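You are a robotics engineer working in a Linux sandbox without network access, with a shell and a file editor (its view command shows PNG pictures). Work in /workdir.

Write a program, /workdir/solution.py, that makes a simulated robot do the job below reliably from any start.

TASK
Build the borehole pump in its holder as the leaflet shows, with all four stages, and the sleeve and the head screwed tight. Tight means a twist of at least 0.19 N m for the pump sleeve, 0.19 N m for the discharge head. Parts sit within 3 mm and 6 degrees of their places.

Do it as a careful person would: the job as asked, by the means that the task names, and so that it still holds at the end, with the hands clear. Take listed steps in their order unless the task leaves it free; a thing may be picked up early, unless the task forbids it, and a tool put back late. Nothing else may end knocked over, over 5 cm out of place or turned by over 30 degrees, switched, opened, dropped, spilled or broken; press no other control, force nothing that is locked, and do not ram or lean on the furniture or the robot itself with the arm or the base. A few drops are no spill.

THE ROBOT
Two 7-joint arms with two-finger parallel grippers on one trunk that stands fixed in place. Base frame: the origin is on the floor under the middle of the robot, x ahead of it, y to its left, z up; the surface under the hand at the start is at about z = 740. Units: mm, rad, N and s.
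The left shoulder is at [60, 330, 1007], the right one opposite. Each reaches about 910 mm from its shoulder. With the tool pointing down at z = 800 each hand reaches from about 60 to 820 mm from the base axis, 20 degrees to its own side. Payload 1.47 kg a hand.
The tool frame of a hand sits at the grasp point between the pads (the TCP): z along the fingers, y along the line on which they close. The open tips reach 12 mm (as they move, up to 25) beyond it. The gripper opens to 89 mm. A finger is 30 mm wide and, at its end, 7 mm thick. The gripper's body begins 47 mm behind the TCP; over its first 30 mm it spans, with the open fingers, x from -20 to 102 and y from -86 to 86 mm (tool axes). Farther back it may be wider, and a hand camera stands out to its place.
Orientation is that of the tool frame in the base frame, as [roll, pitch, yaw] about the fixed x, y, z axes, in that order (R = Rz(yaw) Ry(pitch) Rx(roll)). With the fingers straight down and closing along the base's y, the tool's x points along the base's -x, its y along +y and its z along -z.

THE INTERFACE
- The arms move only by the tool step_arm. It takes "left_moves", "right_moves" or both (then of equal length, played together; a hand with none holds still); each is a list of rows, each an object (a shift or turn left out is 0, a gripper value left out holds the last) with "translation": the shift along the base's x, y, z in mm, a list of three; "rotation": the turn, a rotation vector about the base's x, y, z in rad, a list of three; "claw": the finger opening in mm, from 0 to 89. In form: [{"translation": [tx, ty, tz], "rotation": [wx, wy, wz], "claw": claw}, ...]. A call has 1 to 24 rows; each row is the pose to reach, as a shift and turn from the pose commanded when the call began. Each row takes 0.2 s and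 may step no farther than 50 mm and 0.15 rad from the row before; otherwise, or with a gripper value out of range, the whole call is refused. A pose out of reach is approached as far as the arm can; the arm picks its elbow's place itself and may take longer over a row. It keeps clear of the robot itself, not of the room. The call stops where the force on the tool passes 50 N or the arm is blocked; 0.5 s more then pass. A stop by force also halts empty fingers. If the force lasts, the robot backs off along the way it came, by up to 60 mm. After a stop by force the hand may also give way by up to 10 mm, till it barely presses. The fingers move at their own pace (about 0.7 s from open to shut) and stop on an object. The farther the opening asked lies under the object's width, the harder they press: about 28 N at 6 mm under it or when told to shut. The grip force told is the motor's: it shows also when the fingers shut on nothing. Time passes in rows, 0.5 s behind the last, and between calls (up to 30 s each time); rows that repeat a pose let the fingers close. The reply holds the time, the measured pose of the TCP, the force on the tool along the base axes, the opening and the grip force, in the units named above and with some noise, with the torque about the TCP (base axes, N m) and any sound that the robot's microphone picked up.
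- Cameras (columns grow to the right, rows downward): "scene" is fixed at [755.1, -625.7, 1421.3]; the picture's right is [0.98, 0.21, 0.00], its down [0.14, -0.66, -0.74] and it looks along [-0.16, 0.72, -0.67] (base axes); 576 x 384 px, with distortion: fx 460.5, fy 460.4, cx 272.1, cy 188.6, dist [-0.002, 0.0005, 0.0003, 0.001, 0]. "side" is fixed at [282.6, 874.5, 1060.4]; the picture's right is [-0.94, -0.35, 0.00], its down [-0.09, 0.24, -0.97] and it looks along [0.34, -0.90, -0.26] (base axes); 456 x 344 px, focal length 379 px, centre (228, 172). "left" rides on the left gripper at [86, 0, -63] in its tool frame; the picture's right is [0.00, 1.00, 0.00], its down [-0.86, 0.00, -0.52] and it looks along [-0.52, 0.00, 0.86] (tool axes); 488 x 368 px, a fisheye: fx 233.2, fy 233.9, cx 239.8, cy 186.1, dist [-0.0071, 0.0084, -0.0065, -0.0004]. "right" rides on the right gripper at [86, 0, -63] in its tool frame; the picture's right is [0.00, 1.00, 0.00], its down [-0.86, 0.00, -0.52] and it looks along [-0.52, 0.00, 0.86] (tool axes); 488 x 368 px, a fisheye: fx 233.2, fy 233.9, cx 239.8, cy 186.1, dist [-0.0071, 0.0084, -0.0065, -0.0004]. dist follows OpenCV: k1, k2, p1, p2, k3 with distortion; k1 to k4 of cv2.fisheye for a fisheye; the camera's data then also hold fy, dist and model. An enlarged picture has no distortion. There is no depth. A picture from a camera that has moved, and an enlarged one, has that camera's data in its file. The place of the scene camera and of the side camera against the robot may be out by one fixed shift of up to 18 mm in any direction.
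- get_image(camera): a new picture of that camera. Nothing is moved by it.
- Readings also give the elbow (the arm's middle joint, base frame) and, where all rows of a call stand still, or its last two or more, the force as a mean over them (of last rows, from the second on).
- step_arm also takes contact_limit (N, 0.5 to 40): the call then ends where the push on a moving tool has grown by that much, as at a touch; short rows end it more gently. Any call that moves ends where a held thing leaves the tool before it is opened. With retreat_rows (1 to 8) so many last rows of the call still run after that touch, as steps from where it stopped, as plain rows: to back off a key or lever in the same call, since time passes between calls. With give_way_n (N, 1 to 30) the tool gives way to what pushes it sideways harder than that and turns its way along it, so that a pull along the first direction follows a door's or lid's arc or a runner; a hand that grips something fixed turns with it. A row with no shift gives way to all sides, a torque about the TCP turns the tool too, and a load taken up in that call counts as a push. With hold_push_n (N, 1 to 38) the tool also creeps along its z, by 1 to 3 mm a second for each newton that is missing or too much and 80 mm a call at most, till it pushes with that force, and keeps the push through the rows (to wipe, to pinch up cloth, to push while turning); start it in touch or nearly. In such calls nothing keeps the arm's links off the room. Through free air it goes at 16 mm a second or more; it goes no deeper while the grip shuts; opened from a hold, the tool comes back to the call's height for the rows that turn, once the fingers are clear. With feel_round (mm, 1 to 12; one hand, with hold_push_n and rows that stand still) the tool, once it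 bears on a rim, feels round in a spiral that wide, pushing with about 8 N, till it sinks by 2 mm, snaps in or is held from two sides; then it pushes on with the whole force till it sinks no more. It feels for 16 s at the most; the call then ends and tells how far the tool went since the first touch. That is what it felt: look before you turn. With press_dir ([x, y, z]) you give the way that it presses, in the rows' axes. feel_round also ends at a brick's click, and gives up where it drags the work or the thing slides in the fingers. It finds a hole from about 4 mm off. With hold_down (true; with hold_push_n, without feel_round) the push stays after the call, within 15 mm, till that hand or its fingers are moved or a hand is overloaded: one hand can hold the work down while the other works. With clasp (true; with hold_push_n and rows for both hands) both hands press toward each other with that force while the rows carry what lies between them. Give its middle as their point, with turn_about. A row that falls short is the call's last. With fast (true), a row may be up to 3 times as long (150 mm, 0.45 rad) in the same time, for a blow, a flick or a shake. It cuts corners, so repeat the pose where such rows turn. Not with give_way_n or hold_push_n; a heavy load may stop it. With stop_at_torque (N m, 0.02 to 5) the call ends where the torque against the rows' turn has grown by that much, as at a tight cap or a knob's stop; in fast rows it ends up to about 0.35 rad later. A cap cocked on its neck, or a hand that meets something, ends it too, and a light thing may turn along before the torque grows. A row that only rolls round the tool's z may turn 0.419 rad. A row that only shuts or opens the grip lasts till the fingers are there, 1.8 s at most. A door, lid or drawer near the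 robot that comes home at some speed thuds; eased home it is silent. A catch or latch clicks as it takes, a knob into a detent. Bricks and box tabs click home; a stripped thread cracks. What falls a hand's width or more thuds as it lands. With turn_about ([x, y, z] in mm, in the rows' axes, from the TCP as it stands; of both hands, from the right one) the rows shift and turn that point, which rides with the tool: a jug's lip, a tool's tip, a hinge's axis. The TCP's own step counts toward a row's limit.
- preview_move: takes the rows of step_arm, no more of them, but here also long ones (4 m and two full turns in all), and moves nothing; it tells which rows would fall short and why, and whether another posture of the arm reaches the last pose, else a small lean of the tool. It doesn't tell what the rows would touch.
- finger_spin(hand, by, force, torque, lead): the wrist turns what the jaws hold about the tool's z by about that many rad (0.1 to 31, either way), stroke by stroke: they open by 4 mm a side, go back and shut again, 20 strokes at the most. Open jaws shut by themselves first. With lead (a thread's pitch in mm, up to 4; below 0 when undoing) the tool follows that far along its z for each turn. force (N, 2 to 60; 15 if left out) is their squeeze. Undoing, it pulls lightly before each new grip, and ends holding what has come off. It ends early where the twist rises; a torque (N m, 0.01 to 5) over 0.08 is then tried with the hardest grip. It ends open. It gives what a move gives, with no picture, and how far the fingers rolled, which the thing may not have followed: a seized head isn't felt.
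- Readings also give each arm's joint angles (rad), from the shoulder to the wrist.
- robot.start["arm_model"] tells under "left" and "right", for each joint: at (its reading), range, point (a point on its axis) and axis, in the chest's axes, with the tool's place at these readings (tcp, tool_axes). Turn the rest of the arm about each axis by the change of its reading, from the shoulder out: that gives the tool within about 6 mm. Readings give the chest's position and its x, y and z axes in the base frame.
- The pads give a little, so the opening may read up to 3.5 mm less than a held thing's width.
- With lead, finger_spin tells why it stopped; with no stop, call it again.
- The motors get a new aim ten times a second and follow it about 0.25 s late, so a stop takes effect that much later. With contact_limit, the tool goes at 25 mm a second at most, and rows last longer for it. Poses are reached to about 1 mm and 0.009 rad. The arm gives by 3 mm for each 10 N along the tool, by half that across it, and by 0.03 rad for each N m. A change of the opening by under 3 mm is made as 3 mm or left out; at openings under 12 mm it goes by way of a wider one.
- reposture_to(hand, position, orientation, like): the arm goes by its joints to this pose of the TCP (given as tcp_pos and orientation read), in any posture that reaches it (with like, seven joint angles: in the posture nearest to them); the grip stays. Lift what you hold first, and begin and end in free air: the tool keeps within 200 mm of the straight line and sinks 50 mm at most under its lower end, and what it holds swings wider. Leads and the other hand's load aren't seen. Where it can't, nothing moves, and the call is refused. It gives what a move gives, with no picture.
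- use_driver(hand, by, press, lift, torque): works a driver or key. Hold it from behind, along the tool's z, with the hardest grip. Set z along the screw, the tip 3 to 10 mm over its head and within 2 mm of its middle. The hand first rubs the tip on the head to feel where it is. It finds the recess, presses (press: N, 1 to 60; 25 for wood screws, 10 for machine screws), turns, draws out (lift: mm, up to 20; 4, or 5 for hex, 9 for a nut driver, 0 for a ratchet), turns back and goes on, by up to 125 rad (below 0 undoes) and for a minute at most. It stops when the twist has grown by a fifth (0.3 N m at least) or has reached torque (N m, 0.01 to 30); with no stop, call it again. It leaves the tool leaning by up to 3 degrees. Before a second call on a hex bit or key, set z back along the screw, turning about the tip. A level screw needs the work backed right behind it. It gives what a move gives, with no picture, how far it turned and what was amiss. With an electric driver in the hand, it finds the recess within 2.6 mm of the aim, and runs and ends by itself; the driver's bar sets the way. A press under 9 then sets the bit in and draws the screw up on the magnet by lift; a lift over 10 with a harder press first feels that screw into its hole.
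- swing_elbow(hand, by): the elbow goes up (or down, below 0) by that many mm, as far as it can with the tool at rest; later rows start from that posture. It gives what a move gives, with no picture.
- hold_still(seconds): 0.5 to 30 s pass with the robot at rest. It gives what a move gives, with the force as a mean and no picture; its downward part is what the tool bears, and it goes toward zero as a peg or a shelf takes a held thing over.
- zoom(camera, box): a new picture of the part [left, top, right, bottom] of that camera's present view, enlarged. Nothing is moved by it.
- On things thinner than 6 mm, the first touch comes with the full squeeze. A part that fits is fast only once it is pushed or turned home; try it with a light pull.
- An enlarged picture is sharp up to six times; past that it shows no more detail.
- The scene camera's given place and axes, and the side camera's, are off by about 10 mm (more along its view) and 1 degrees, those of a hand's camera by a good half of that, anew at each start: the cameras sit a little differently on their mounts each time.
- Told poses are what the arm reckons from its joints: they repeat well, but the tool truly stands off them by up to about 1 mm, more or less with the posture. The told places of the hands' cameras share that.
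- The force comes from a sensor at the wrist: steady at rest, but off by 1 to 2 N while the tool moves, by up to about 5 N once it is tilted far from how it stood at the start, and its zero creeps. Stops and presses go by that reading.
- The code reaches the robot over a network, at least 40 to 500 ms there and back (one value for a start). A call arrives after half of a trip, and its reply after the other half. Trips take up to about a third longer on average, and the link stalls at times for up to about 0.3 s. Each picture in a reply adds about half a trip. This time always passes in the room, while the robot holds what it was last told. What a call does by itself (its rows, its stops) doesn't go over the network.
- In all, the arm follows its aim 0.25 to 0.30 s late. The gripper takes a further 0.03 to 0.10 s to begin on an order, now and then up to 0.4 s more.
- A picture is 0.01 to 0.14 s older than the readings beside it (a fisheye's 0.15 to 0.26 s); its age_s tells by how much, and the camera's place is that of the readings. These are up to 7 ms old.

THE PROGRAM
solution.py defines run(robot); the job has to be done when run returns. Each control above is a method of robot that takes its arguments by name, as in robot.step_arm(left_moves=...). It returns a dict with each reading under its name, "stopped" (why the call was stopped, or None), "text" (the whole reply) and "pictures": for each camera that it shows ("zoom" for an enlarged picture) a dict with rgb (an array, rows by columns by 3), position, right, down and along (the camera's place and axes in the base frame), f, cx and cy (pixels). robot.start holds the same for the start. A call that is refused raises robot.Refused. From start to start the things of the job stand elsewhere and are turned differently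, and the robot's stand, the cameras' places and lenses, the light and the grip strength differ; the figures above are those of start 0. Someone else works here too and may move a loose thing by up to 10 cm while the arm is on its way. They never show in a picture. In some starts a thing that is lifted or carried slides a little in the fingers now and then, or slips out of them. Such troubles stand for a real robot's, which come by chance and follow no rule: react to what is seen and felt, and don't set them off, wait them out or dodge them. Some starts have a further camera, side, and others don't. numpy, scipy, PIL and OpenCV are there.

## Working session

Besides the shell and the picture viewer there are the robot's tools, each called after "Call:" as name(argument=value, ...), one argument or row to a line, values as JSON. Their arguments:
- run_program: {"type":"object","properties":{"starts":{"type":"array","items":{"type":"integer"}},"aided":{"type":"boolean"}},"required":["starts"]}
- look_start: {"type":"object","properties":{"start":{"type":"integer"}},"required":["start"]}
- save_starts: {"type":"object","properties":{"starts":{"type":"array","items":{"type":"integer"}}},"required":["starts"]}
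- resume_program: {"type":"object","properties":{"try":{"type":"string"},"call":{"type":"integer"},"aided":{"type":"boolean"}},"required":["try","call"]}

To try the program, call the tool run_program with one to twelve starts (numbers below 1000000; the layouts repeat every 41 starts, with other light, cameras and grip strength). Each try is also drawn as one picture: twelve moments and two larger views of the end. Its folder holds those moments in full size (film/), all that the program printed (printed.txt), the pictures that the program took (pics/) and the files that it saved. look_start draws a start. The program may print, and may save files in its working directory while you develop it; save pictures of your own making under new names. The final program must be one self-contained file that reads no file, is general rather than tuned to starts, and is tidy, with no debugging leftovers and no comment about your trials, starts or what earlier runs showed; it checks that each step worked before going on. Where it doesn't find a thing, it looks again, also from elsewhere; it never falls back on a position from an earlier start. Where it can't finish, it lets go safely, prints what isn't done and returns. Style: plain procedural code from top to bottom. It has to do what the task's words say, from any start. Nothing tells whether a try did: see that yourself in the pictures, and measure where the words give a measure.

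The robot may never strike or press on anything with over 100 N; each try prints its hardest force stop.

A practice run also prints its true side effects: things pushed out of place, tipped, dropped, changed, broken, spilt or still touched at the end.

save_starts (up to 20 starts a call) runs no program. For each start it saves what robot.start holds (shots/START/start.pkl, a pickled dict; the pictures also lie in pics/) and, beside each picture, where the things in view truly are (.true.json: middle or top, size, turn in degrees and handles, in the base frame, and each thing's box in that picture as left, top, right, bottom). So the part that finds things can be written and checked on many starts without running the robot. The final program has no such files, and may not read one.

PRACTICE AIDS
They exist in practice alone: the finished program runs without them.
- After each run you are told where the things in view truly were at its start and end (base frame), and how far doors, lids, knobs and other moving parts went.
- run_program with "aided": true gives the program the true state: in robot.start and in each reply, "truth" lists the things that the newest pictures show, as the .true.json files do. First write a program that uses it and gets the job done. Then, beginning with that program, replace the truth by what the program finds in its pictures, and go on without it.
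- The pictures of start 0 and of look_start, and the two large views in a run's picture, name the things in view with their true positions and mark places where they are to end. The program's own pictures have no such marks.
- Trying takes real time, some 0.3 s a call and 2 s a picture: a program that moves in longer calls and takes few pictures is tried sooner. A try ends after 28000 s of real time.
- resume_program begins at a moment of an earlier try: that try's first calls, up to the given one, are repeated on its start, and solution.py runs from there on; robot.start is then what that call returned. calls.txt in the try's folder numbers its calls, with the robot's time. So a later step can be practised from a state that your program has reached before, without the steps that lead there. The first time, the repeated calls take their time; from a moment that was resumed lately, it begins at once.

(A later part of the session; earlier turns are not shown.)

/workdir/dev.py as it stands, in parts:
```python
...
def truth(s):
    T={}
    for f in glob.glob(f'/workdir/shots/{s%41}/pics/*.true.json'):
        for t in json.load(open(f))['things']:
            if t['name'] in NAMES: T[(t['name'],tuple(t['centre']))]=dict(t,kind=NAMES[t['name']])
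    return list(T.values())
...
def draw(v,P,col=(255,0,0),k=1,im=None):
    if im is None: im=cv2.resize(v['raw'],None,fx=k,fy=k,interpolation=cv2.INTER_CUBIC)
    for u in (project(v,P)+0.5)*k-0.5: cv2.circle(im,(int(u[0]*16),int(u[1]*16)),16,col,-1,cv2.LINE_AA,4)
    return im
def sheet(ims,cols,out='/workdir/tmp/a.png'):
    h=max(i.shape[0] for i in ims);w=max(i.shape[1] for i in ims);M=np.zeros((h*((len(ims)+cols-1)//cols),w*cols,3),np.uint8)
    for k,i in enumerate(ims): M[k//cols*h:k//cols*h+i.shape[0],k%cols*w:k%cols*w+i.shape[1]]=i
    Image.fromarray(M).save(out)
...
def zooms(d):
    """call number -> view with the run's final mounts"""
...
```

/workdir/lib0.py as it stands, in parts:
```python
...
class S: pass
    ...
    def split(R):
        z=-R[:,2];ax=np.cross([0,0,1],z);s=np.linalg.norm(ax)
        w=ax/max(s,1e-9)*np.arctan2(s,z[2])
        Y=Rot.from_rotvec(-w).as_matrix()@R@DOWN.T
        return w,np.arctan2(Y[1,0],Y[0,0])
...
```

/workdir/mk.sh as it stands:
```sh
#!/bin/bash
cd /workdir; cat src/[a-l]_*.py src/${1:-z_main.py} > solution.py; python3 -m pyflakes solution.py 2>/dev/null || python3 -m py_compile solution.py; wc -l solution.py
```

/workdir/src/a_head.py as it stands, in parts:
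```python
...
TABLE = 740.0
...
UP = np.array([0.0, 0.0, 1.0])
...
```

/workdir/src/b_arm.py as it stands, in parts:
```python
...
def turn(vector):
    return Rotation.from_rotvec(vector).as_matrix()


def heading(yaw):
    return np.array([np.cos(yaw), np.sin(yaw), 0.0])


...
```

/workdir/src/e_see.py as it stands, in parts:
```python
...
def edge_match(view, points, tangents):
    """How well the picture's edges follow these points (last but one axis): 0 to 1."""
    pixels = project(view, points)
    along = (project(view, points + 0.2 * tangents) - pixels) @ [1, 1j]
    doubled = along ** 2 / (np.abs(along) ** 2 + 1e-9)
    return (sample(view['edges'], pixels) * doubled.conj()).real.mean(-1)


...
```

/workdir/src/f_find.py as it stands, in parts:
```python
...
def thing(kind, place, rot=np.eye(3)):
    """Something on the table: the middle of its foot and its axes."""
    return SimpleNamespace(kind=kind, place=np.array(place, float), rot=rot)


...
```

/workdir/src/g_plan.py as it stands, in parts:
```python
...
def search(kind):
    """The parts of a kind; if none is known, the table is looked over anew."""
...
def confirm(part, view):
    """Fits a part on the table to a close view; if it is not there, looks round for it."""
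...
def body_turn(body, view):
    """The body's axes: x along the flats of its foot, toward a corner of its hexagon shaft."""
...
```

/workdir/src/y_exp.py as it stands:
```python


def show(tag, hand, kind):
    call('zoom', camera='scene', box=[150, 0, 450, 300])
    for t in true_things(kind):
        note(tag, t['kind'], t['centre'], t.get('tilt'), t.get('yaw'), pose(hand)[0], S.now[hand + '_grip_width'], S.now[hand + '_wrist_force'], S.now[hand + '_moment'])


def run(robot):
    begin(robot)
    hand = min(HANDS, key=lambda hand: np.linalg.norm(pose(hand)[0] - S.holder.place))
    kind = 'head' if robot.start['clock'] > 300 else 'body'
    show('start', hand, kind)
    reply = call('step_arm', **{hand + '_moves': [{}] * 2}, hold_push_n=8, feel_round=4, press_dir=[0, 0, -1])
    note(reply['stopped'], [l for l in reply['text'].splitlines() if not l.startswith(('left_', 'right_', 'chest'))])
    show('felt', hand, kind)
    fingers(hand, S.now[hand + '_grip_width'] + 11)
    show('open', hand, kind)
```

```bash
cd /workdir; sed -n '4,60p' runs/045_start231/notes.txt | cut -c1-200; echo; sed -n '1,62p' runs/045_start228/notes.txt | grep -v "^.. \[(" | cut -c1-200
```

```text
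94 locate body 0.74 0.76 [-0.8   0.37  0.  ]
94 yaw body 66.46 2.07 0.57
94 plan (0.0, 'left')
102 locate body 0.81 0.79 [ 0.09 -0.49  0.  ]
107 grip body 10.1 [ 0.41 -0.38  0.49] 0.3
113 held body [-0.13 -0.02  0.    0.  ] [ 0.63 -0.03 -0.87 -0.01] [0.73 0.75]
113 TRUTH body [-0.61  0.13 -0.3 ] tilt 0 0.4 yaw 0.3
113 axis holder [ 0.83 -0.79] 0.91 None
118 lower body False 0.2 [-0.31  0.35  0.2 ] [0.0, 0.5, -4.0]
123 seated body 0.0 0.75 0.75 0.46
123 plan (-0.09232137287020757, 'left')
129 locate screen 0.58 0.59 [-1.33 -0.64  0.  ]
135 grip screen 56.8 [ 0.23  0.84 -0.4 ] 0.15
143 held screen [-1.02  0.11 -0.01  0.  ] [-0.13 -0.01 -1.28  0.  ] [0.88 0.89]
143 TRUTH screen [-0.64 -0.19  0.1 ] tilt 1 0.31 yaw 11.52
143 axis tip [ 0.37 -0.21] 0.97
150 lower screen False 0.4 [0.42 0.42 0.4 ] [-0.4, 0.0, -0.3]
154 seated screen 4.0 0.37 0.36 0.33
154 missing 0 ['screen']
183 missing 40 ['screen']
183 stray screen 236.0 -170.0 0.32
183 stray screen 236.0 -434.0 0.31
183 stray screen 820.0 202.0 0.3
183 stray screen 712.0 88.0 0.25
183 stray screen 238.0 644.0 0.25
183 stray screen 958.0 212.0 0.19
183 stray screen 510.0 28.0 0.18
183 stray screen 500.0 -72.0 0.17
183 stray screen 610.0 128.0 0.08
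183 stray screen 602.0 234.0 0.08
183 stray screen 534.0 232.0 0.08
183 stray screen 526.0 138.0 0.07
196 pose screen 0.41 [ 198.37 -165.57  779.48] 127.8
214 pose screen 0.32 [ 204.86 -438.06  749.71] 56.53
249 missing -40 ['screen']
249 stray screen 796.0 166.0 0.27
249 stray screen 238.0 564.0 0.23
249 stray screen 710.0 86.0 0.23
249 stray screen 500.0 -74.0 0.22
249 stray screen 916.0 192.0 0.19
249 stray screen 958.0 188.0 0.19
249 stray screen 854.0 184.0 0.19
249 stray screen 508.0 24.0 0.17
249 stray screen 604.0 232.0 0.08
249 stray screen 608.0 126.0 0.07
249 stray screen 548.0 120.0 0.06
249 stray screen 534.0 230.0 0.06
254 pose screen 0.39 [782.5  172.57 787.81] 123.43
273 pose screen 0.3 [210.18 558.66 750.11] 50.88
306 missing 40 ['screen']
306 stray screen 818.0 200.0 0.3
306 stray screen 708.0 84.0 0.24
306 stray screen 958.0 210.0 0.2
306 stray screen 506.0 26.0 0.18
306 stray screen 500.0 -72.0 0.17
306 stray screen 744.0 -12.0 0.17
306 stray screen 608.0 128.0 0.09

56 mount right [ 4.8   4.94  3.5   0.81 -0.85 -0.79] [620.62  30.15 740.  ] [0.94 0.85 0.87 0.92 0.97]
84 mount left [-6.5  -0.68 -3.31 -0.39  0.4   0.44] [619.69  28.84 740.  ] [0.95 0.86 0.88 0.87 0.85]
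98 locate body 0.71 0.71 [ 0.05 -0.44  0.  ]
98 yaw body 1.15 1.67 0.54
98 plan (0.0, 'left')
106 locate body 0.72 0.71 [-0.03  0.51  0.  ]
112 grip body 9.9 [ 0.08 -0.07  0.29] 0.19
120 held body [-0.24  0.48  0.    0.  ] [ 5.89 -1.38 11.17  0.16] [0.06 0.25]
120 TROUBLE the body sits askew in the fingers
120 put body 0.01 [390. 450. 740.]
137 missing 0 ['body']
137 stray body 390.0 454.0 0.31
137 stray body 240.0 608.0 0.17
137 stray body 236.0 314.0 0.16
137 stray body 236.0 390.0 0.15
137 stray body 290.0 192.0 0.14
137 stray body 236.0 462.0 0.14
137 stray body 510.0 386.0 0.14
137 stray body 236.0 550.0 0.13
150 pose body 0.76 [389.96 451.11 765.26] 0.09
160 locate body 0.72 0.75 [-0.2  0.5  0. ]
160 yaw body 152.41 1.22 0.61
160 plan (0.0, 'left')
166 locate body 0.69 0.73 [0.32 0.24 0.  ]
171 grip body 9.9 [ 0.23 -0.25  0.09] 0.17
180 held body [ 0.33 -0.39  0.    0.  ] [ 0.18 -0.44 -0.69  0.01] [0.7  0.73]
180 TRUTH body [-1.07 -0.53 -0.7 ] tilt 1 0.37 yaw 0.01
180 axis holder [ 0.16 -0.17] 0.91 None
185 lower body True 6.9 [ 0.05 -0.78  6.9 ] [-0.1, -0.3, -2.1]
189 held body [ 0.19 -0.22 -0.    0.  ] [ 0.29 -0.22 -0.56  0.  ] [0.72 0.72]
189 TRUTH body [-0.99 -0.08  0.4 ] tilt 0 0.18 yaw 0.24
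189 axis holder [ 0.16 -0.26] 0.91 None
195 lower body True 7.3 [ 0.37 -0.59  7.3 ] [-0.3, -0.2, -2.5]
199 held body [-0.23  0.07 -0.    0.  ] [-0.2   0.05 -0.49  0.  ] [0.72 0.72]
199 TRUTH body [-0.83 -0.51 -0.3 ] tilt 1 0.31 yaw 0.01
199 axis holder [ 0.18 -0.4 ] 0.92 None
205 lower body True 9.8 [ 0.58 -1.32  9.8 ] [-0.6, -0.5, -2.5]
209 held body [ 1.19 -0.03 -0.    0.  ] [-0.12  0.05  2.4   0.01] [0.73 0.72]
209 TRUTH body [-1.59 -0.5   2.7 ] tilt 0 0.07 yaw -0.16
209 axis holder [ 0.09 -0.15] 0.91 None
213 lower body True 9.7 [ 1.4  -0.55  9.7 ] [-0.1, -0.4, -2.2]
214 TROUBLE the body does not go onto its seat
214 put body 0.01 [390. 450. 740.]
235 missing 0 ['body']
235 stray body 390.0 452.0 0.32
235 stray body 242.0 610.0 0.17
235 stray body 236.0 314.0 0.16
235 stray body 288.0 190.0 0.16
235 stray body 236.0 456.0 0.14
235 stray body 236.0 380.0 0.13
235 stray body 510.0 384.0 0.13
235 stray body 412.0 244.0 0.12
235 stray body 238.0 542.0 0.11
248 pose body 0.81 [389.26 449.92 765.33] 0.02
259 locate body 0.74 0.75 [-0.22  0.22  0.  ]
259 yaw body 14.9 1.42 0.76
259 plan (0.0, 'left')
264 locate body 0.73 0.74 [0.13 0.07 0.  ]
270 grip body 9.9 [ 0.03  0.2  -0.91] 0.34
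278 held body [ 0.04 -0.51 -0.    0.  ] [ 1.51 -0.39 -0.7  -0.02] [0.67 0.68]
278 TRUTH body [ 0.67 -0.42  0.3 ] tilt 1 0.29 yaw -0.1
```

```bash
cd /workdir; grep -n -E "pose screen|locate screen|plan|TROUBLE" runs/045_start231/notes.txt | tail -24 | cut -c1-150; awk '$2>=140 && $2<=156' runs/045_start231/trace.txt | cut -c1-140; cat > t1.py <<'EOF'
from dev import *
d='runs/045_start231';Z=zooms(d)
L=[l for l in open(d+'/notes.txt')]
ts=[143,154]+[int(l.split()[0]) for l in L if 'locate screen' in l][1:3]+[int(l.split()[0]) for l in L if 'pose screen' in l and float(l.split()[3])>0.42][:2]
sheet([Z(t)['raw'] for t in ts],3)
EOF
python3 t1.py
```

```text
15:129 locate screen 0.58 0.59 [-1.33 -0.64  0.  ]
36:196 pose screen 0.41 [ 198.37 -165.57  779.48] 127.8
37:214 pose screen 0.32 [ 204.86 -438.06  749.71] 56.53
51:254 pose screen 0.39 [782.5  172.57 787.81] 123.43
52:273 pose screen 0.3 [210.18 558.66 750.11] 50.88
64:321 pose screen 0.25 [717.28  73.96 775.33] 127.09
76:362 pose screen 0.47 [779.7  199.25 771.93] 79.76
77:379 pose screen 0.28 [ 501.01 -108.92  772.16] 63.34
78:379 TROUBLE the screen is not found
90:427 pose screen 0.26 [710.53  61.51 770.18] 123.48
101:466 pose screen 0.45 [782.98 175.18 783.39] 123.29
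103:480 locate screen 0.36 0.3 [ 3.39 -4.78  0.03]
114:493 pose screen 0.52 [759.17 141.58 810.8 ] 63.6
115:493 TROUBLE the screen is no longer where it was
117:505 locate screen 0.15 0.16 [ 5.   -6.11 -0.03]
127:517 pose screen 0.68 [819.6  160.77 769.92] 63.53
128:517 TROUBLE the screen is no longer where it was
131:526 locate screen 0.13 0.11 [ 4.13 -1.08 -0.03]
143:547 pose screen 0.34 [616.52 162.88 776.39] 110.85
144:557 pose screen 0.68 [807.3 160.  772.9] 64.05
145:557 TROUBLE the screen is no longer where it was
147:568 locate screen 0.08 0.08 [-3.15 -0.84 -0.03]
159:581 pose screen 0.52 [825.3  163.61 763.38] 63.31
160:581 TROUBLE the screen is no longer where it was
105 141.2 repo l [502.6, 197.5, 978.5] [3.14, 0.0, -0.262] 56.8 [0.4, 0.0, -0.3] [0.332, -0.031, -0.04, 2.044, 0.0, 1.129, 0.028] []
106 142.3 step l [502.7, 197.2, 938.7] [-3.138, -0.007, -0.253] 56.8 [-0.3, 0.5, -0.6] [0.33, 0.0, -0.037, 2.128, -0.005, 1.007, 0.042] ["le
107 143.3 hold r [340.3, -460.1, 1036.9] [3.14, -0.002, 0.0] 50.1 [0.3, -0.3, 0.2] [-0.415, -0.588, -0.016, 2.37, -0.009, 1.356, -0.426] []
109 144.8 step l [572.4, 179.4, 938.1] [-3.136, 0.002, -0.264] 56.8 [-0.4, -0.1, -0.7] [0.319, 0.237, -0.035, 1.826, 0.003, 1.079, 0.021] ["
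110 146.0 step l [570.8, 179.2, 939.6] [3.14, -0.003, -0.255] 56.8 [0.3, -0.2, -0.3] [0.319, 0.23, -0.035, 1.836, 0.012, 1.073, 0.024] ["lef
111 150.4 step l [572.2, 179.7, 850.9] [3.14, -0.003, -0.255] 56.8 [-0.4, 0.0, -0.3] [0.312, 0.344, -0.03, 1.946, 0.016, 0.848, 0.019] ["lef
112 151.7 step l [572.2, 179.7, 851.0] [3.14, -0.003, -0.255] 67.2 [-0.3, 0.0, 0.0] [0.312, 0.344, -0.03, 1.946, 0.016, 0.848, 0.019] ["left
113 152.9 step l [572.2, 179.7, 911.7] [3.14, -0.003, -0.255] 67.2 [-0.5, 0.2, 0.2] [0.311, 0.26, -0.028, 1.878, 0.01, 1.0, 0.023] ["left jo
114 153.9 step l [570.9, 179.3, 928.4] [-3.136, 0.002, -0.255] 70.3 [-0.1, 0.1, 0.2] [0.314, 0.244, -0.028, 1.848, 0.002, 1.051, 0.031] ["le
115 154.9 hold r [340.3, -460.1, 1036.9] [3.14, -0.002, 0.0] 50.1 [0.2, -0.3, 0.4] [-0.415, -0.588, -0.016, 2.37, -0.009, 1.356, -0.424] []
```

View /workdir/tmp/a.png

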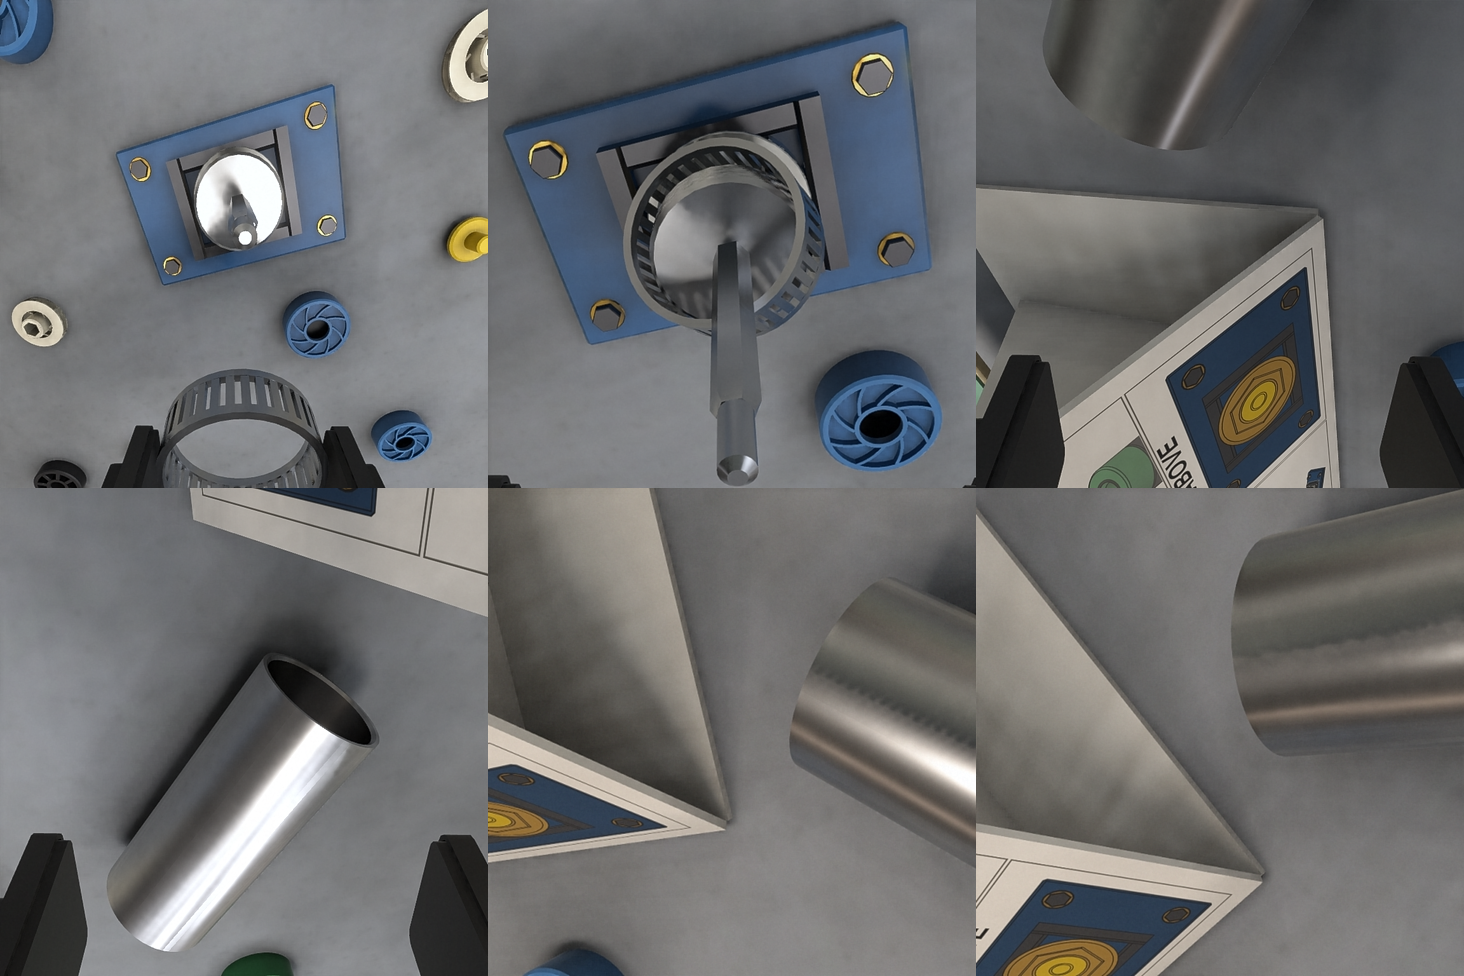

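```bash
cd /workdir; awk '$2>=180 && $2<=187' runs/045_start228/trace.txt | cut -c1-140; cp runs/045_start228/$(ls runs/045_start228 | grep state_ | sort -t_ -k2 -n | head -1) tmp/state.pkl; ./mk.sh y_exp.py; grep -h "lower body" runs/04[05]_*/notes.txt runs/03[2-6]*/notes.txt | awk '{printf "%s %s; ", $4,$5}'; echo; grep -h "lower screen" runs/04[05]_*/notes.txt | cut -c1-80 | head -30
```

```text
123 180.4 hold r [339.9, -460.3, 1037.2] [3.139, 0.0, -0.002] 49.9 [-0.1, -0.1, 0.3] [-0.417, -0.586, -0.012, 2.37, -0.01, 1.358, -0.424] []
125 182.1 step l [619.5, 28.7, 1008.9] [3.138, 0.005, -1.566] 9.9 [-0.1, -0.4, -4.1] [0.459, 0.613, 0.059, 1.068, -0.037, 1.466, -1.054] ["l
126 183.7 step l [619.7, 28.9, 871.1] [-3.141, 0.003, -1.575] 9.9 [-0.2, -0.3, -4.0] [0.445, 0.658, 0.068, 1.393, -0.051, 1.094, -1.052] ["l
127 185.3 step l [619.4, 27.9, 859.8] [-3.141, 0.005, -1.575] 9.9 [-0.1, -0.3, -2.1] [0.445, 0.67, 0.07, 1.405, -0.054, 1.072, -1.049] ["lef
128 186.3 step l [619.4, 28.5, 870.4] [3.14, 0.005, -1.575] 9.9 [-0.1, -0.4, -3.7] [0.443, 0.658, 0.072, 1.393, -0.052, 1.096, -1.051] ["lef
1557 solution.py
False 0.21; False 0.5; False 0.4; True 4.2; True 4.2; True 3.9; True 4.1; False 0.2; True 5.0; True 4.2; True 4.4; False 1.6; False 0.79; False 0.4; False 0.3; False 0.3; False 0.7; True 4.1; True 4.3; True 6.09; True 6.29; True 4.3; False 0.4; False 1.0; False 0.7; False 0.7; False 0.6; False 0.5; True 6.9; True 7.3; True 9.8; True 9.7; False 0.9; False 0.4; False 0.2; False 1.2; False 0.7; False 0.2; False 0.5; True 6.4; False 0.56; False 0.8; False 0.3; False 0.6; False 0.1; False 0.4; False 0.9; False 0.2; False 0.7; False 0.4; False 0.7; False 0.8; False 0.5; False 0.5; False 0.4; 
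229 lower screen False 1.5 [ 0.95 -0.03  1.5 ] [0.1, 0.2, -0.6]
153 lower screen False 0.0 [-0.07  0.18  0.  ] [0.2, -0.1, -0.2]
211 lower screen False 1.5 [0.1  0.09 1.5 ] [0.2, 0.0, -0.2]
165 lower screen False 0.8 [-0.5  -0.24  0.8 ] [0.3, 0.0, -0.2]
369 lower screen False 1.5 [0.48 0.11 1.5 ] [0.3, -0.3, -0.2]
183 lower screen False 0.2 [0.05 0.43 0.2 ] [-0.6, -0.2, -0.1]
170 lower screen False 0.8 [0.26 0.44 0.8 ] [-0.2, 0.3, -0.5]
181 lower screen False 0.9 [-0.11  0.87  0.9 ] [0.3, -0.5, -0.5]
217 lower screen False -0.1 [-0.5  -0.48 -0.1 ] [0.6, 0.5, -0.7]
165 lower screen False -0.3 [-0.22  0.23 -0.3 ] [0.0, 0.1, -0.6]
145 lower screen False 0.7 [0.35 0.2  0.7 ] [-0.1, 0.1, -0.5]
244 lower screen False 1.3 [-0.23  0.14  1.3 ] [-0.1, -0.2, -0.3]
145 lower screen False 0.8 [-0.11  0.66  0.8 ] [-0.1, -0.4, -0.5]
145 lower screen False 0.9 [-0.08 -0.15  0.9 ] [-0.2, 0.1, -0.6]
166 lower screen False -0.09 [-0.01 -0.02 -0.09] [0.0, -0.1, -0.4]
200 lower screen False 1.0 [ 0.1  -0.26  1.  ] [0.0, 0.0, -0.2]
175 lower screen False 0.3 [-0.06 -0.18  0.3 ] [-0.3, -0.4, -0.5]
318 lower screen False 0.3 [-0.17  0.05  0.3 ] [0.0, -0.3, -0.4]
161 lower screen False 0.8 [ 0.3  -0.42  0.8 ] [0.0, -0.1, -0.3]
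150 lower screen False 0.4 [0.42 0.42 0.4 ] [-0.4, 0.0, -0.3]
226 lower screen False 1.2 [ 0.03 -0.11  1.2 ] [0.2, -0.1, -0.1]
158 lower screen False 1.3 [-0.17 -0.12  1.3 ] [0.2, 0.1, 0.0]
170 lower screen False 0.1 [ 0.24 -0.49  0.1 ] [-0.1, 0.1, 0.5]
159 lower screen False 0.6 [0.06 0.06 0.6 ] [0.0, -0.1, -0.5]
```

Call:
resume_program(
  try="045_start228",
  call=127,
  aided=true,
)

```text
start 228: the program ran to its end; ended at 198 s after 5 calls; force stops 0; side effects: bh inlet is still touched; picture: runs/046_start228/film.png
truly, at the start (base frame, mm): inlet body middle [558.0, 187.0, 813.0], turned -179.0 degrees; inlet screen middle [530.0, 345.0, 752.0], turned -73.0 degrees; stage impeller middle [645.0, 289.0, 749.0], turned 140.0 degrees; stage diffuser middle [716.0, -77.0, 750.0], turned -7.0 degrees; stage impeller middle [528.0, 47.0, 749.0], turned 163.0 degrees; stage diffuser middle [724.0, 47.0, 750.0], turned 140.0 degrees; stage impeller middle [484.0, -94.0, 749.0], turned 180.0 degrees; stage diffuser middle [624.0, -302.0, 750.0], turned 0.0 degrees; stage impeller middle [724.0, 254.0, 749.0], turned -158.0 degrees; stage diffuser middle [753.0, -168.0, 750.0], turned 128.0 degrees; bearing spider middle [654.0, 409.0, 748.0], turned -177.0 degrees; flanged shaft bush middle [412.0, 220.0, 752.0], turned 67.0 degrees; valve seat middle [658.0, -181.0, 749.0], turned 174.0 degrees; valve poppet middle [837.0, -49.0, 754.0], turned -26.0 degrees; pump sleeve middle [357.0, -79.0, 769.0], turned 4.0 degrees; discharge head middle [572.0, -99.0, 762.0], turned 98.0 degrees
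truly, at the end (base frame, mm): inlet body middle [614.0, 32.0, 827.0], turned 149.0 degrees; inlet screen middle [530.0, 345.0, 752.0], turned -73.0 degrees; stage impeller middle [645.0, 289.0, 749.0], turned 140.0 degrees; stage diffuser middle [716.0, -77.0, 750.0], turned -7.0 degrees; stage impeller middle [528.0, 47.0, 749.0], turned 163.0 degrees; stage diffuser middle [724.0, 47.0, 750.0], turned 140.0 degrees; stage impeller middle [484.0, -94.0, 749.0], turned 180.0 degrees; stage diffuser middle [624.0, -302.0, 750.0], turned 0.0 degrees; stage impeller middle [724.0, 254.0, 749.0], turned -158.0 degrees; stage diffuser middle [753.0, -168.0, 750.0], turned 128.0 degrees; bearing spider middle [654.0, 409.0, 748.0], turned -177.0 degrees; flanged shaft bush middle [412.0, 220.0, 752.0], turned 67.0 degrees; valve seat middle [658.0, -181.0, 749.0], turned 174.0 degrees; valve poppet middle [837.0, -49.0, 754.0], turned -26.0 degrees; pump sleeve middle [357.0, -79.0, 769.0], turned 4.0 degrees; discharge head middle [572.0, -99.0, 762.0], turned 98.0 degrees
```

```bash
cd /workdir; cat runs/046_start228/notes.txt | cut -c1-560
```

```text
185 start body [620.0, 29.0, 828.0] 0 150.0 [619.4  27.8 859.8] 9.9 [-0.1, -0.3, -2.1] [0.04, -0.02, -0.01]
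195 None ['clock: 195.2', "left joints allow a turn about the tool's z of: [2.269, -4.538]", 'the left tool went since the first touch: [-9.5, 2.8, -0.4]']
195 felt body [610.0, 31.0, 828.0] 1 149.0 [609.8  30.7 859.4] 9.9 [0.0, -2.9, 5.0] [-0.03, 0.1, 0.03]
197 open body [614.0, 32.0, 827.0] 3 149.0 [609.9  30.9 859.6] 20.9 [0.3, -0.4, 0.4] [0.07, -0.07, 0.0]
```

```bash
cd /workdir; cat > t1.py <<'EOF'
from dev import *
import dev,re
vec=lambda l:np.array([float(x) for x in re.search(r'\[(.*?)\]',l).group(1).split()])
d='runs/045_start228';Z=zooms(d)
L=[l for l in open(d+'/notes.txt')]
ims=[]
for t,p,y in ((98,(558,187),1),(160,(390,451),92.4),(259,(389.3,450),14.9)):
    v=Z(t);b=thing('body',[*p,TABLE]);confirm(b,v)
    im=draw(v,np.zeros((0,3)),k=1.3)
    R=body_turn(b,v);b.rot=R
    ribs = [[23.6 * heading((k + 0.5) * np.pi / 2 + side) + z * UP for z in (13, 30)] for k in range(4) for side in (-0.106, 0.106)]
    flats = [[(-18, y, 0), (18, y, 0)] for y in (-22, 22)]
    flats += [[(x, y, 0), (x, y, 8)] for x in (-18.1, 18.1) for y in (-22, 22)]
    lines=np.array(ribs+flats)@R.T;lines=lines[lines.sum(1)[:,:2]@(v['eye']-b.place)[:2]>0]
    P=b.place+np.linspace(lines[:,0],lines[:,1],6).reshape(-1,3)
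    ims.append(draw(v,P,k=1.3)); print(v['eye']-b.place)
sheet(ims,3)
EOF
python3 t1.py; grep -h "yaw body" runs/04[05]_*/notes.txt runs/03[2-6]*/notes.txt | awk '{printf "%s/%s; ", $5,$6}'
```

```text
[-104.4   173.73  225.48]
[  77.93 -127.54  268.22]
[  77.79 -128.6   267.24]
1.7/0.64; 2.02/0.68; 1.76/0.68; 1.77/0.56; 1.93/0.66; 1.39/0.63; 1.66/0.63; 1.8/0.64; 1.52/0.6; 1.73/0.67; 1.86/0.8; 1.9/0.83; 1.69/0.6; 1.96/0.49; 1.88/0.65; 1.83/0.7; 1.65/0.75; 1.43/0.49; 1.89/0.69; 1.67/0.54; 1.22/0.61; 1.42/0.76; 1.67/0.62; 2.07/0.57; 1.69/0.62; 1.81/0.62; 1.67/0.51; 1.97/0.7; 1.8/0.63; 2.24/0.91; 1.52/0.55; 1.53/0.65; 1.82/0.7; 1.56/0.52; 2.06/0.68; 1.4/0.64; 1.55/0.76; 1.62/0.73; 1.92/0.67; 1.89/0.72; 1.68/0.64; 1.84/0.7; 1.79/0.59; 
```

View /workdir/tmp/a.png

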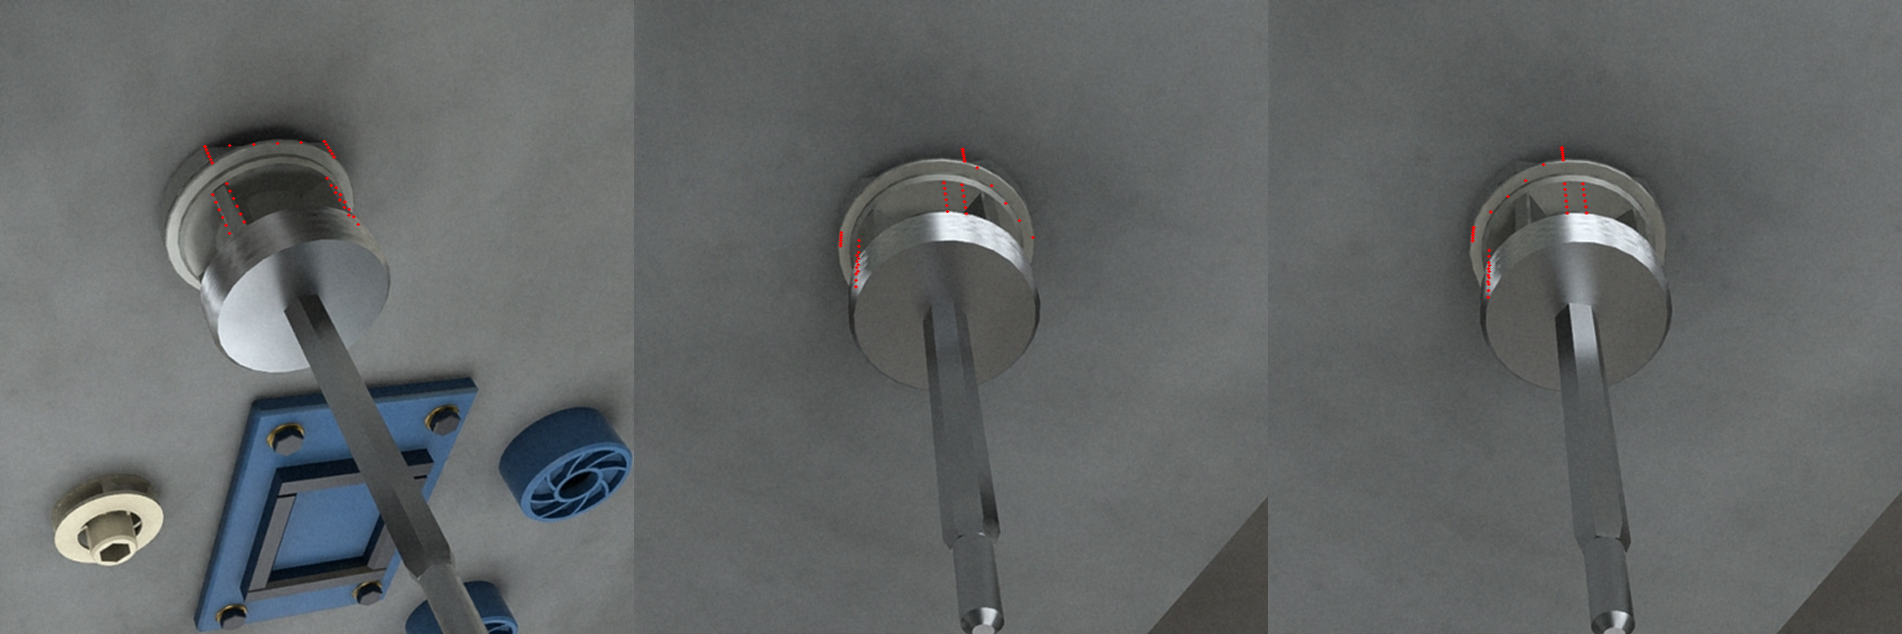

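```bash
cd /workdir; sed -n '56,70p' runs/045_start228/notes.txt | cut -c1-150; cat > t1.py <<'EOF'
from dev import *
import dev,re
rec=[]
def best_yaw(part, view, groups, period):
    yaws, scores = np.arange(0, period, 0.02), []
    shares = np.linspace(0.1, 0.9, 10)[:, None, None]
    for yaw in yaws:
        scores.append([])
        for group, all_round in groups:
            lines = np.array(group) @ (part.rot @ turn([0, 0, yaw])).T
            near = all_round | (lines.sum(1)[:, :2] @ (view['eye'] - part.place)[:2] > 0)
            starts, ways = lines[near, 0], lines[near, 1] - lines[near, 0]
            scores[-1].append(edge_match(view, part.place + starts + shares * ways, ways / 20).mean())
    return yaws,np.array(scores)
dev.best_yaw=best_yaw
for d in sorted(glob.glob('runs/04[05]_start*')):
    s=int(d.split('start')[-1]);T=[t for t in truth(s) if t['kind']=='body'][0]
    Z=zooms(d);l=[l for l in open(d+'/notes.txt') if 'yaw body' in l][0]
    v=Z(int(l.split()[0]));b=thing('body',[*T['centre'][:2],TABLE])
    try: confirm(b,v)
    except Exception: print(d,'moved');continue
    y,sc=body_turn(b,v);e=v['eye']-b.place
    k=[int(round((np.radians(T['yaw']+a)%np.pi)/0.02))%len(y) for a in (0,60,120)]
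    m=[sc[[(i+j)%len(y) for j in (-1,0,1)]].max(0) for i in k]
    print(d[-3:],'slope %.2f'%np.arctan2(np.hypot(*e[:2]),e[2]-45),'side %d'%((np.degrees(np.arctan2(e[1],e[0]))-T['yaw'])%180),*m,'margin %.2f'%(m[0].sum()-max(m[1].sum(),m[2].sum())))
EOF
python3 t1.py
```

```text
259 locate body 0.74 0.75 [-0.22  0.22  0.  ]
259 yaw body 14.9 1.42 0.76
259 plan (0.0, 'left')
264 locate body 0.73 0.74 [0.13 0.07 0.  ]
270 grip body 9.9 [ 0.03  0.2  -0.91] 0.34
278 held body [ 0.04 -0.51 -0.    0.  ] [ 1.51 -0.39 -0.7  -0.02] [0.67 0.68]
278 TRUTH body [ 0.67 -0.42  0.3 ] tilt 1 0.29 yaw -0.1
278 axis holder [-0.15  0.11] 0.89 None
283 lower body False 0.9 [ 0.02 -0.18  0.9 ] [-0.1, -0.4, -4.0]
289 seated body -1.0 0.79 0.79 0.42
289 plan (0.0, 'left')
297 locate screen 0.49 0.52 [-0.69  0.4   0.  ]
303 grip screen 57.6 [-0.11  0.1  -0.1 ] 0.4
311 held screen [ 0.18 -0.11 -0.    0.  ] [ 0.53 -0.14 -0.48 -0.  ] [0.87 0.85]
311 TRUTH screen [-0.22  0.94  0.  ] tilt 0 0.16 yaw 13.1
107 slope 0.83 side 167 [0.71 0.7  0.47] [ 0.71 -0.07  0.26] [0.7  0.01 0.31] margin 0.85
123 slope 0.86 side 56 [0.8  0.77 0.66] [0.78 0.02 0.15] [0.78 0.17 0.11] margin 1.17
125 slope 0.87 side 40 [0.77 0.6  0.53] [0.76 0.06 0.25] [0.76 0.07 0.03] margin 0.82
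128 slope 0.86 side 170 [0.84 0.55 0.5 ] [0.84 0.03 0.21] [0.83 0.13 0.34] margin 0.58
164 slope 0.85 side 53 [0.69 0.78 0.68] [0.67 0.04 0.12] [0.67 0.14 0.05] margin 1.29
178 slope 0.85 side 49 [0.7  0.58 0.55] [0.72 0.06 0.22] [0.74 0.16 0.02] margin 0.83
180 slope 0.84 side 52 [0.66 0.79 0.62] [ 0.66 -0.03  0.13] [0.65 0.16 0.1 ] margin 1.17
185 slope 0.84 side 82 [0.76 0.61 0.26] [0.76 0.32 0.01] [0.76 0.26 0.12] margin 0.49
189 slope 0.84 side 169 [0.72 0.75 0.45] [ 0.72 -0.14  0.27] [ 0.72 -0.04  0.32] margin 0.92
192 slope 0.86 side 157 [0.8  0.62 0.55] [0.8  0.34 0.14] [0.79 0.3  0.32] margin 0.56
t95 slope 0.84 side 20 [0.71 0.71 0.59] [0.71 0.09 0.26] [0.71 0.31 0.19] margin 0.80
t99 slope 0.87 side 97 [0.63 0.85 0.36] [0.64 0.13 0.11] [ 0.64  0.05 -0.02] margin 0.96
220 slope 0.87 side 160 [0.67 0.48 0.1 ] [ 0.64 -0.03  0.14] [0.68 0.04 0.28] margin 0.25
runs/045_start223 moved
224 slope 0.86 side 160 [0.81 0.61 0.35] [0.81 0.16 0.19] [0.82 0.2  0.36] margin 0.39
225 slope 0.84 side 119 [0.68 0.45 0.45] [0.68 0.16 0.05] [0.68 0.02 0.07] margin 0.68
227 slope 0.86 side 104 [0.85 0.66 0.21] [0.85 0.01 0.02] [0.85 0.19 0.09] margin 0.60
228 slope 0.84 side 120 [0.5  0.67 0.47] [0.5  0.15 0.13] [0.49 0.1  0.12] margin 0.86
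229 slope 0.86 side 170 [0.6  0.52 0.59] [ 0.57 -0.06  0.27] [0.57 0.11 0.36] margin 0.67
231 slope 0.86 side 55 [0.71 0.82 0.7 ] [ 0.71 -0.05  0.21] [ 0.7   0.15 -0.09] margin 1.36
232 slope 0.85 side 81 [0.76 0.75 0.32] [ 0.76 -0.03  0.15] [0.76 0.22 0.11] margin 0.74
234 slope 0.85 side 53 [0.64 0.67 0.61] [0.65 0.06 0.21] [0.62 0.05 0.01] margin 1.01
235 slope 0.84 side 94 [0.69 0.45 0.19] [ 0.72  0.15 -0.04] [0.69 0.05 0.16] margin 0.42
236 slope 0.86 side 84 [0.6  0.95 0.38] [0.58 0.05 0.16] [0.6  0.26 0.25] margin 0.80
```

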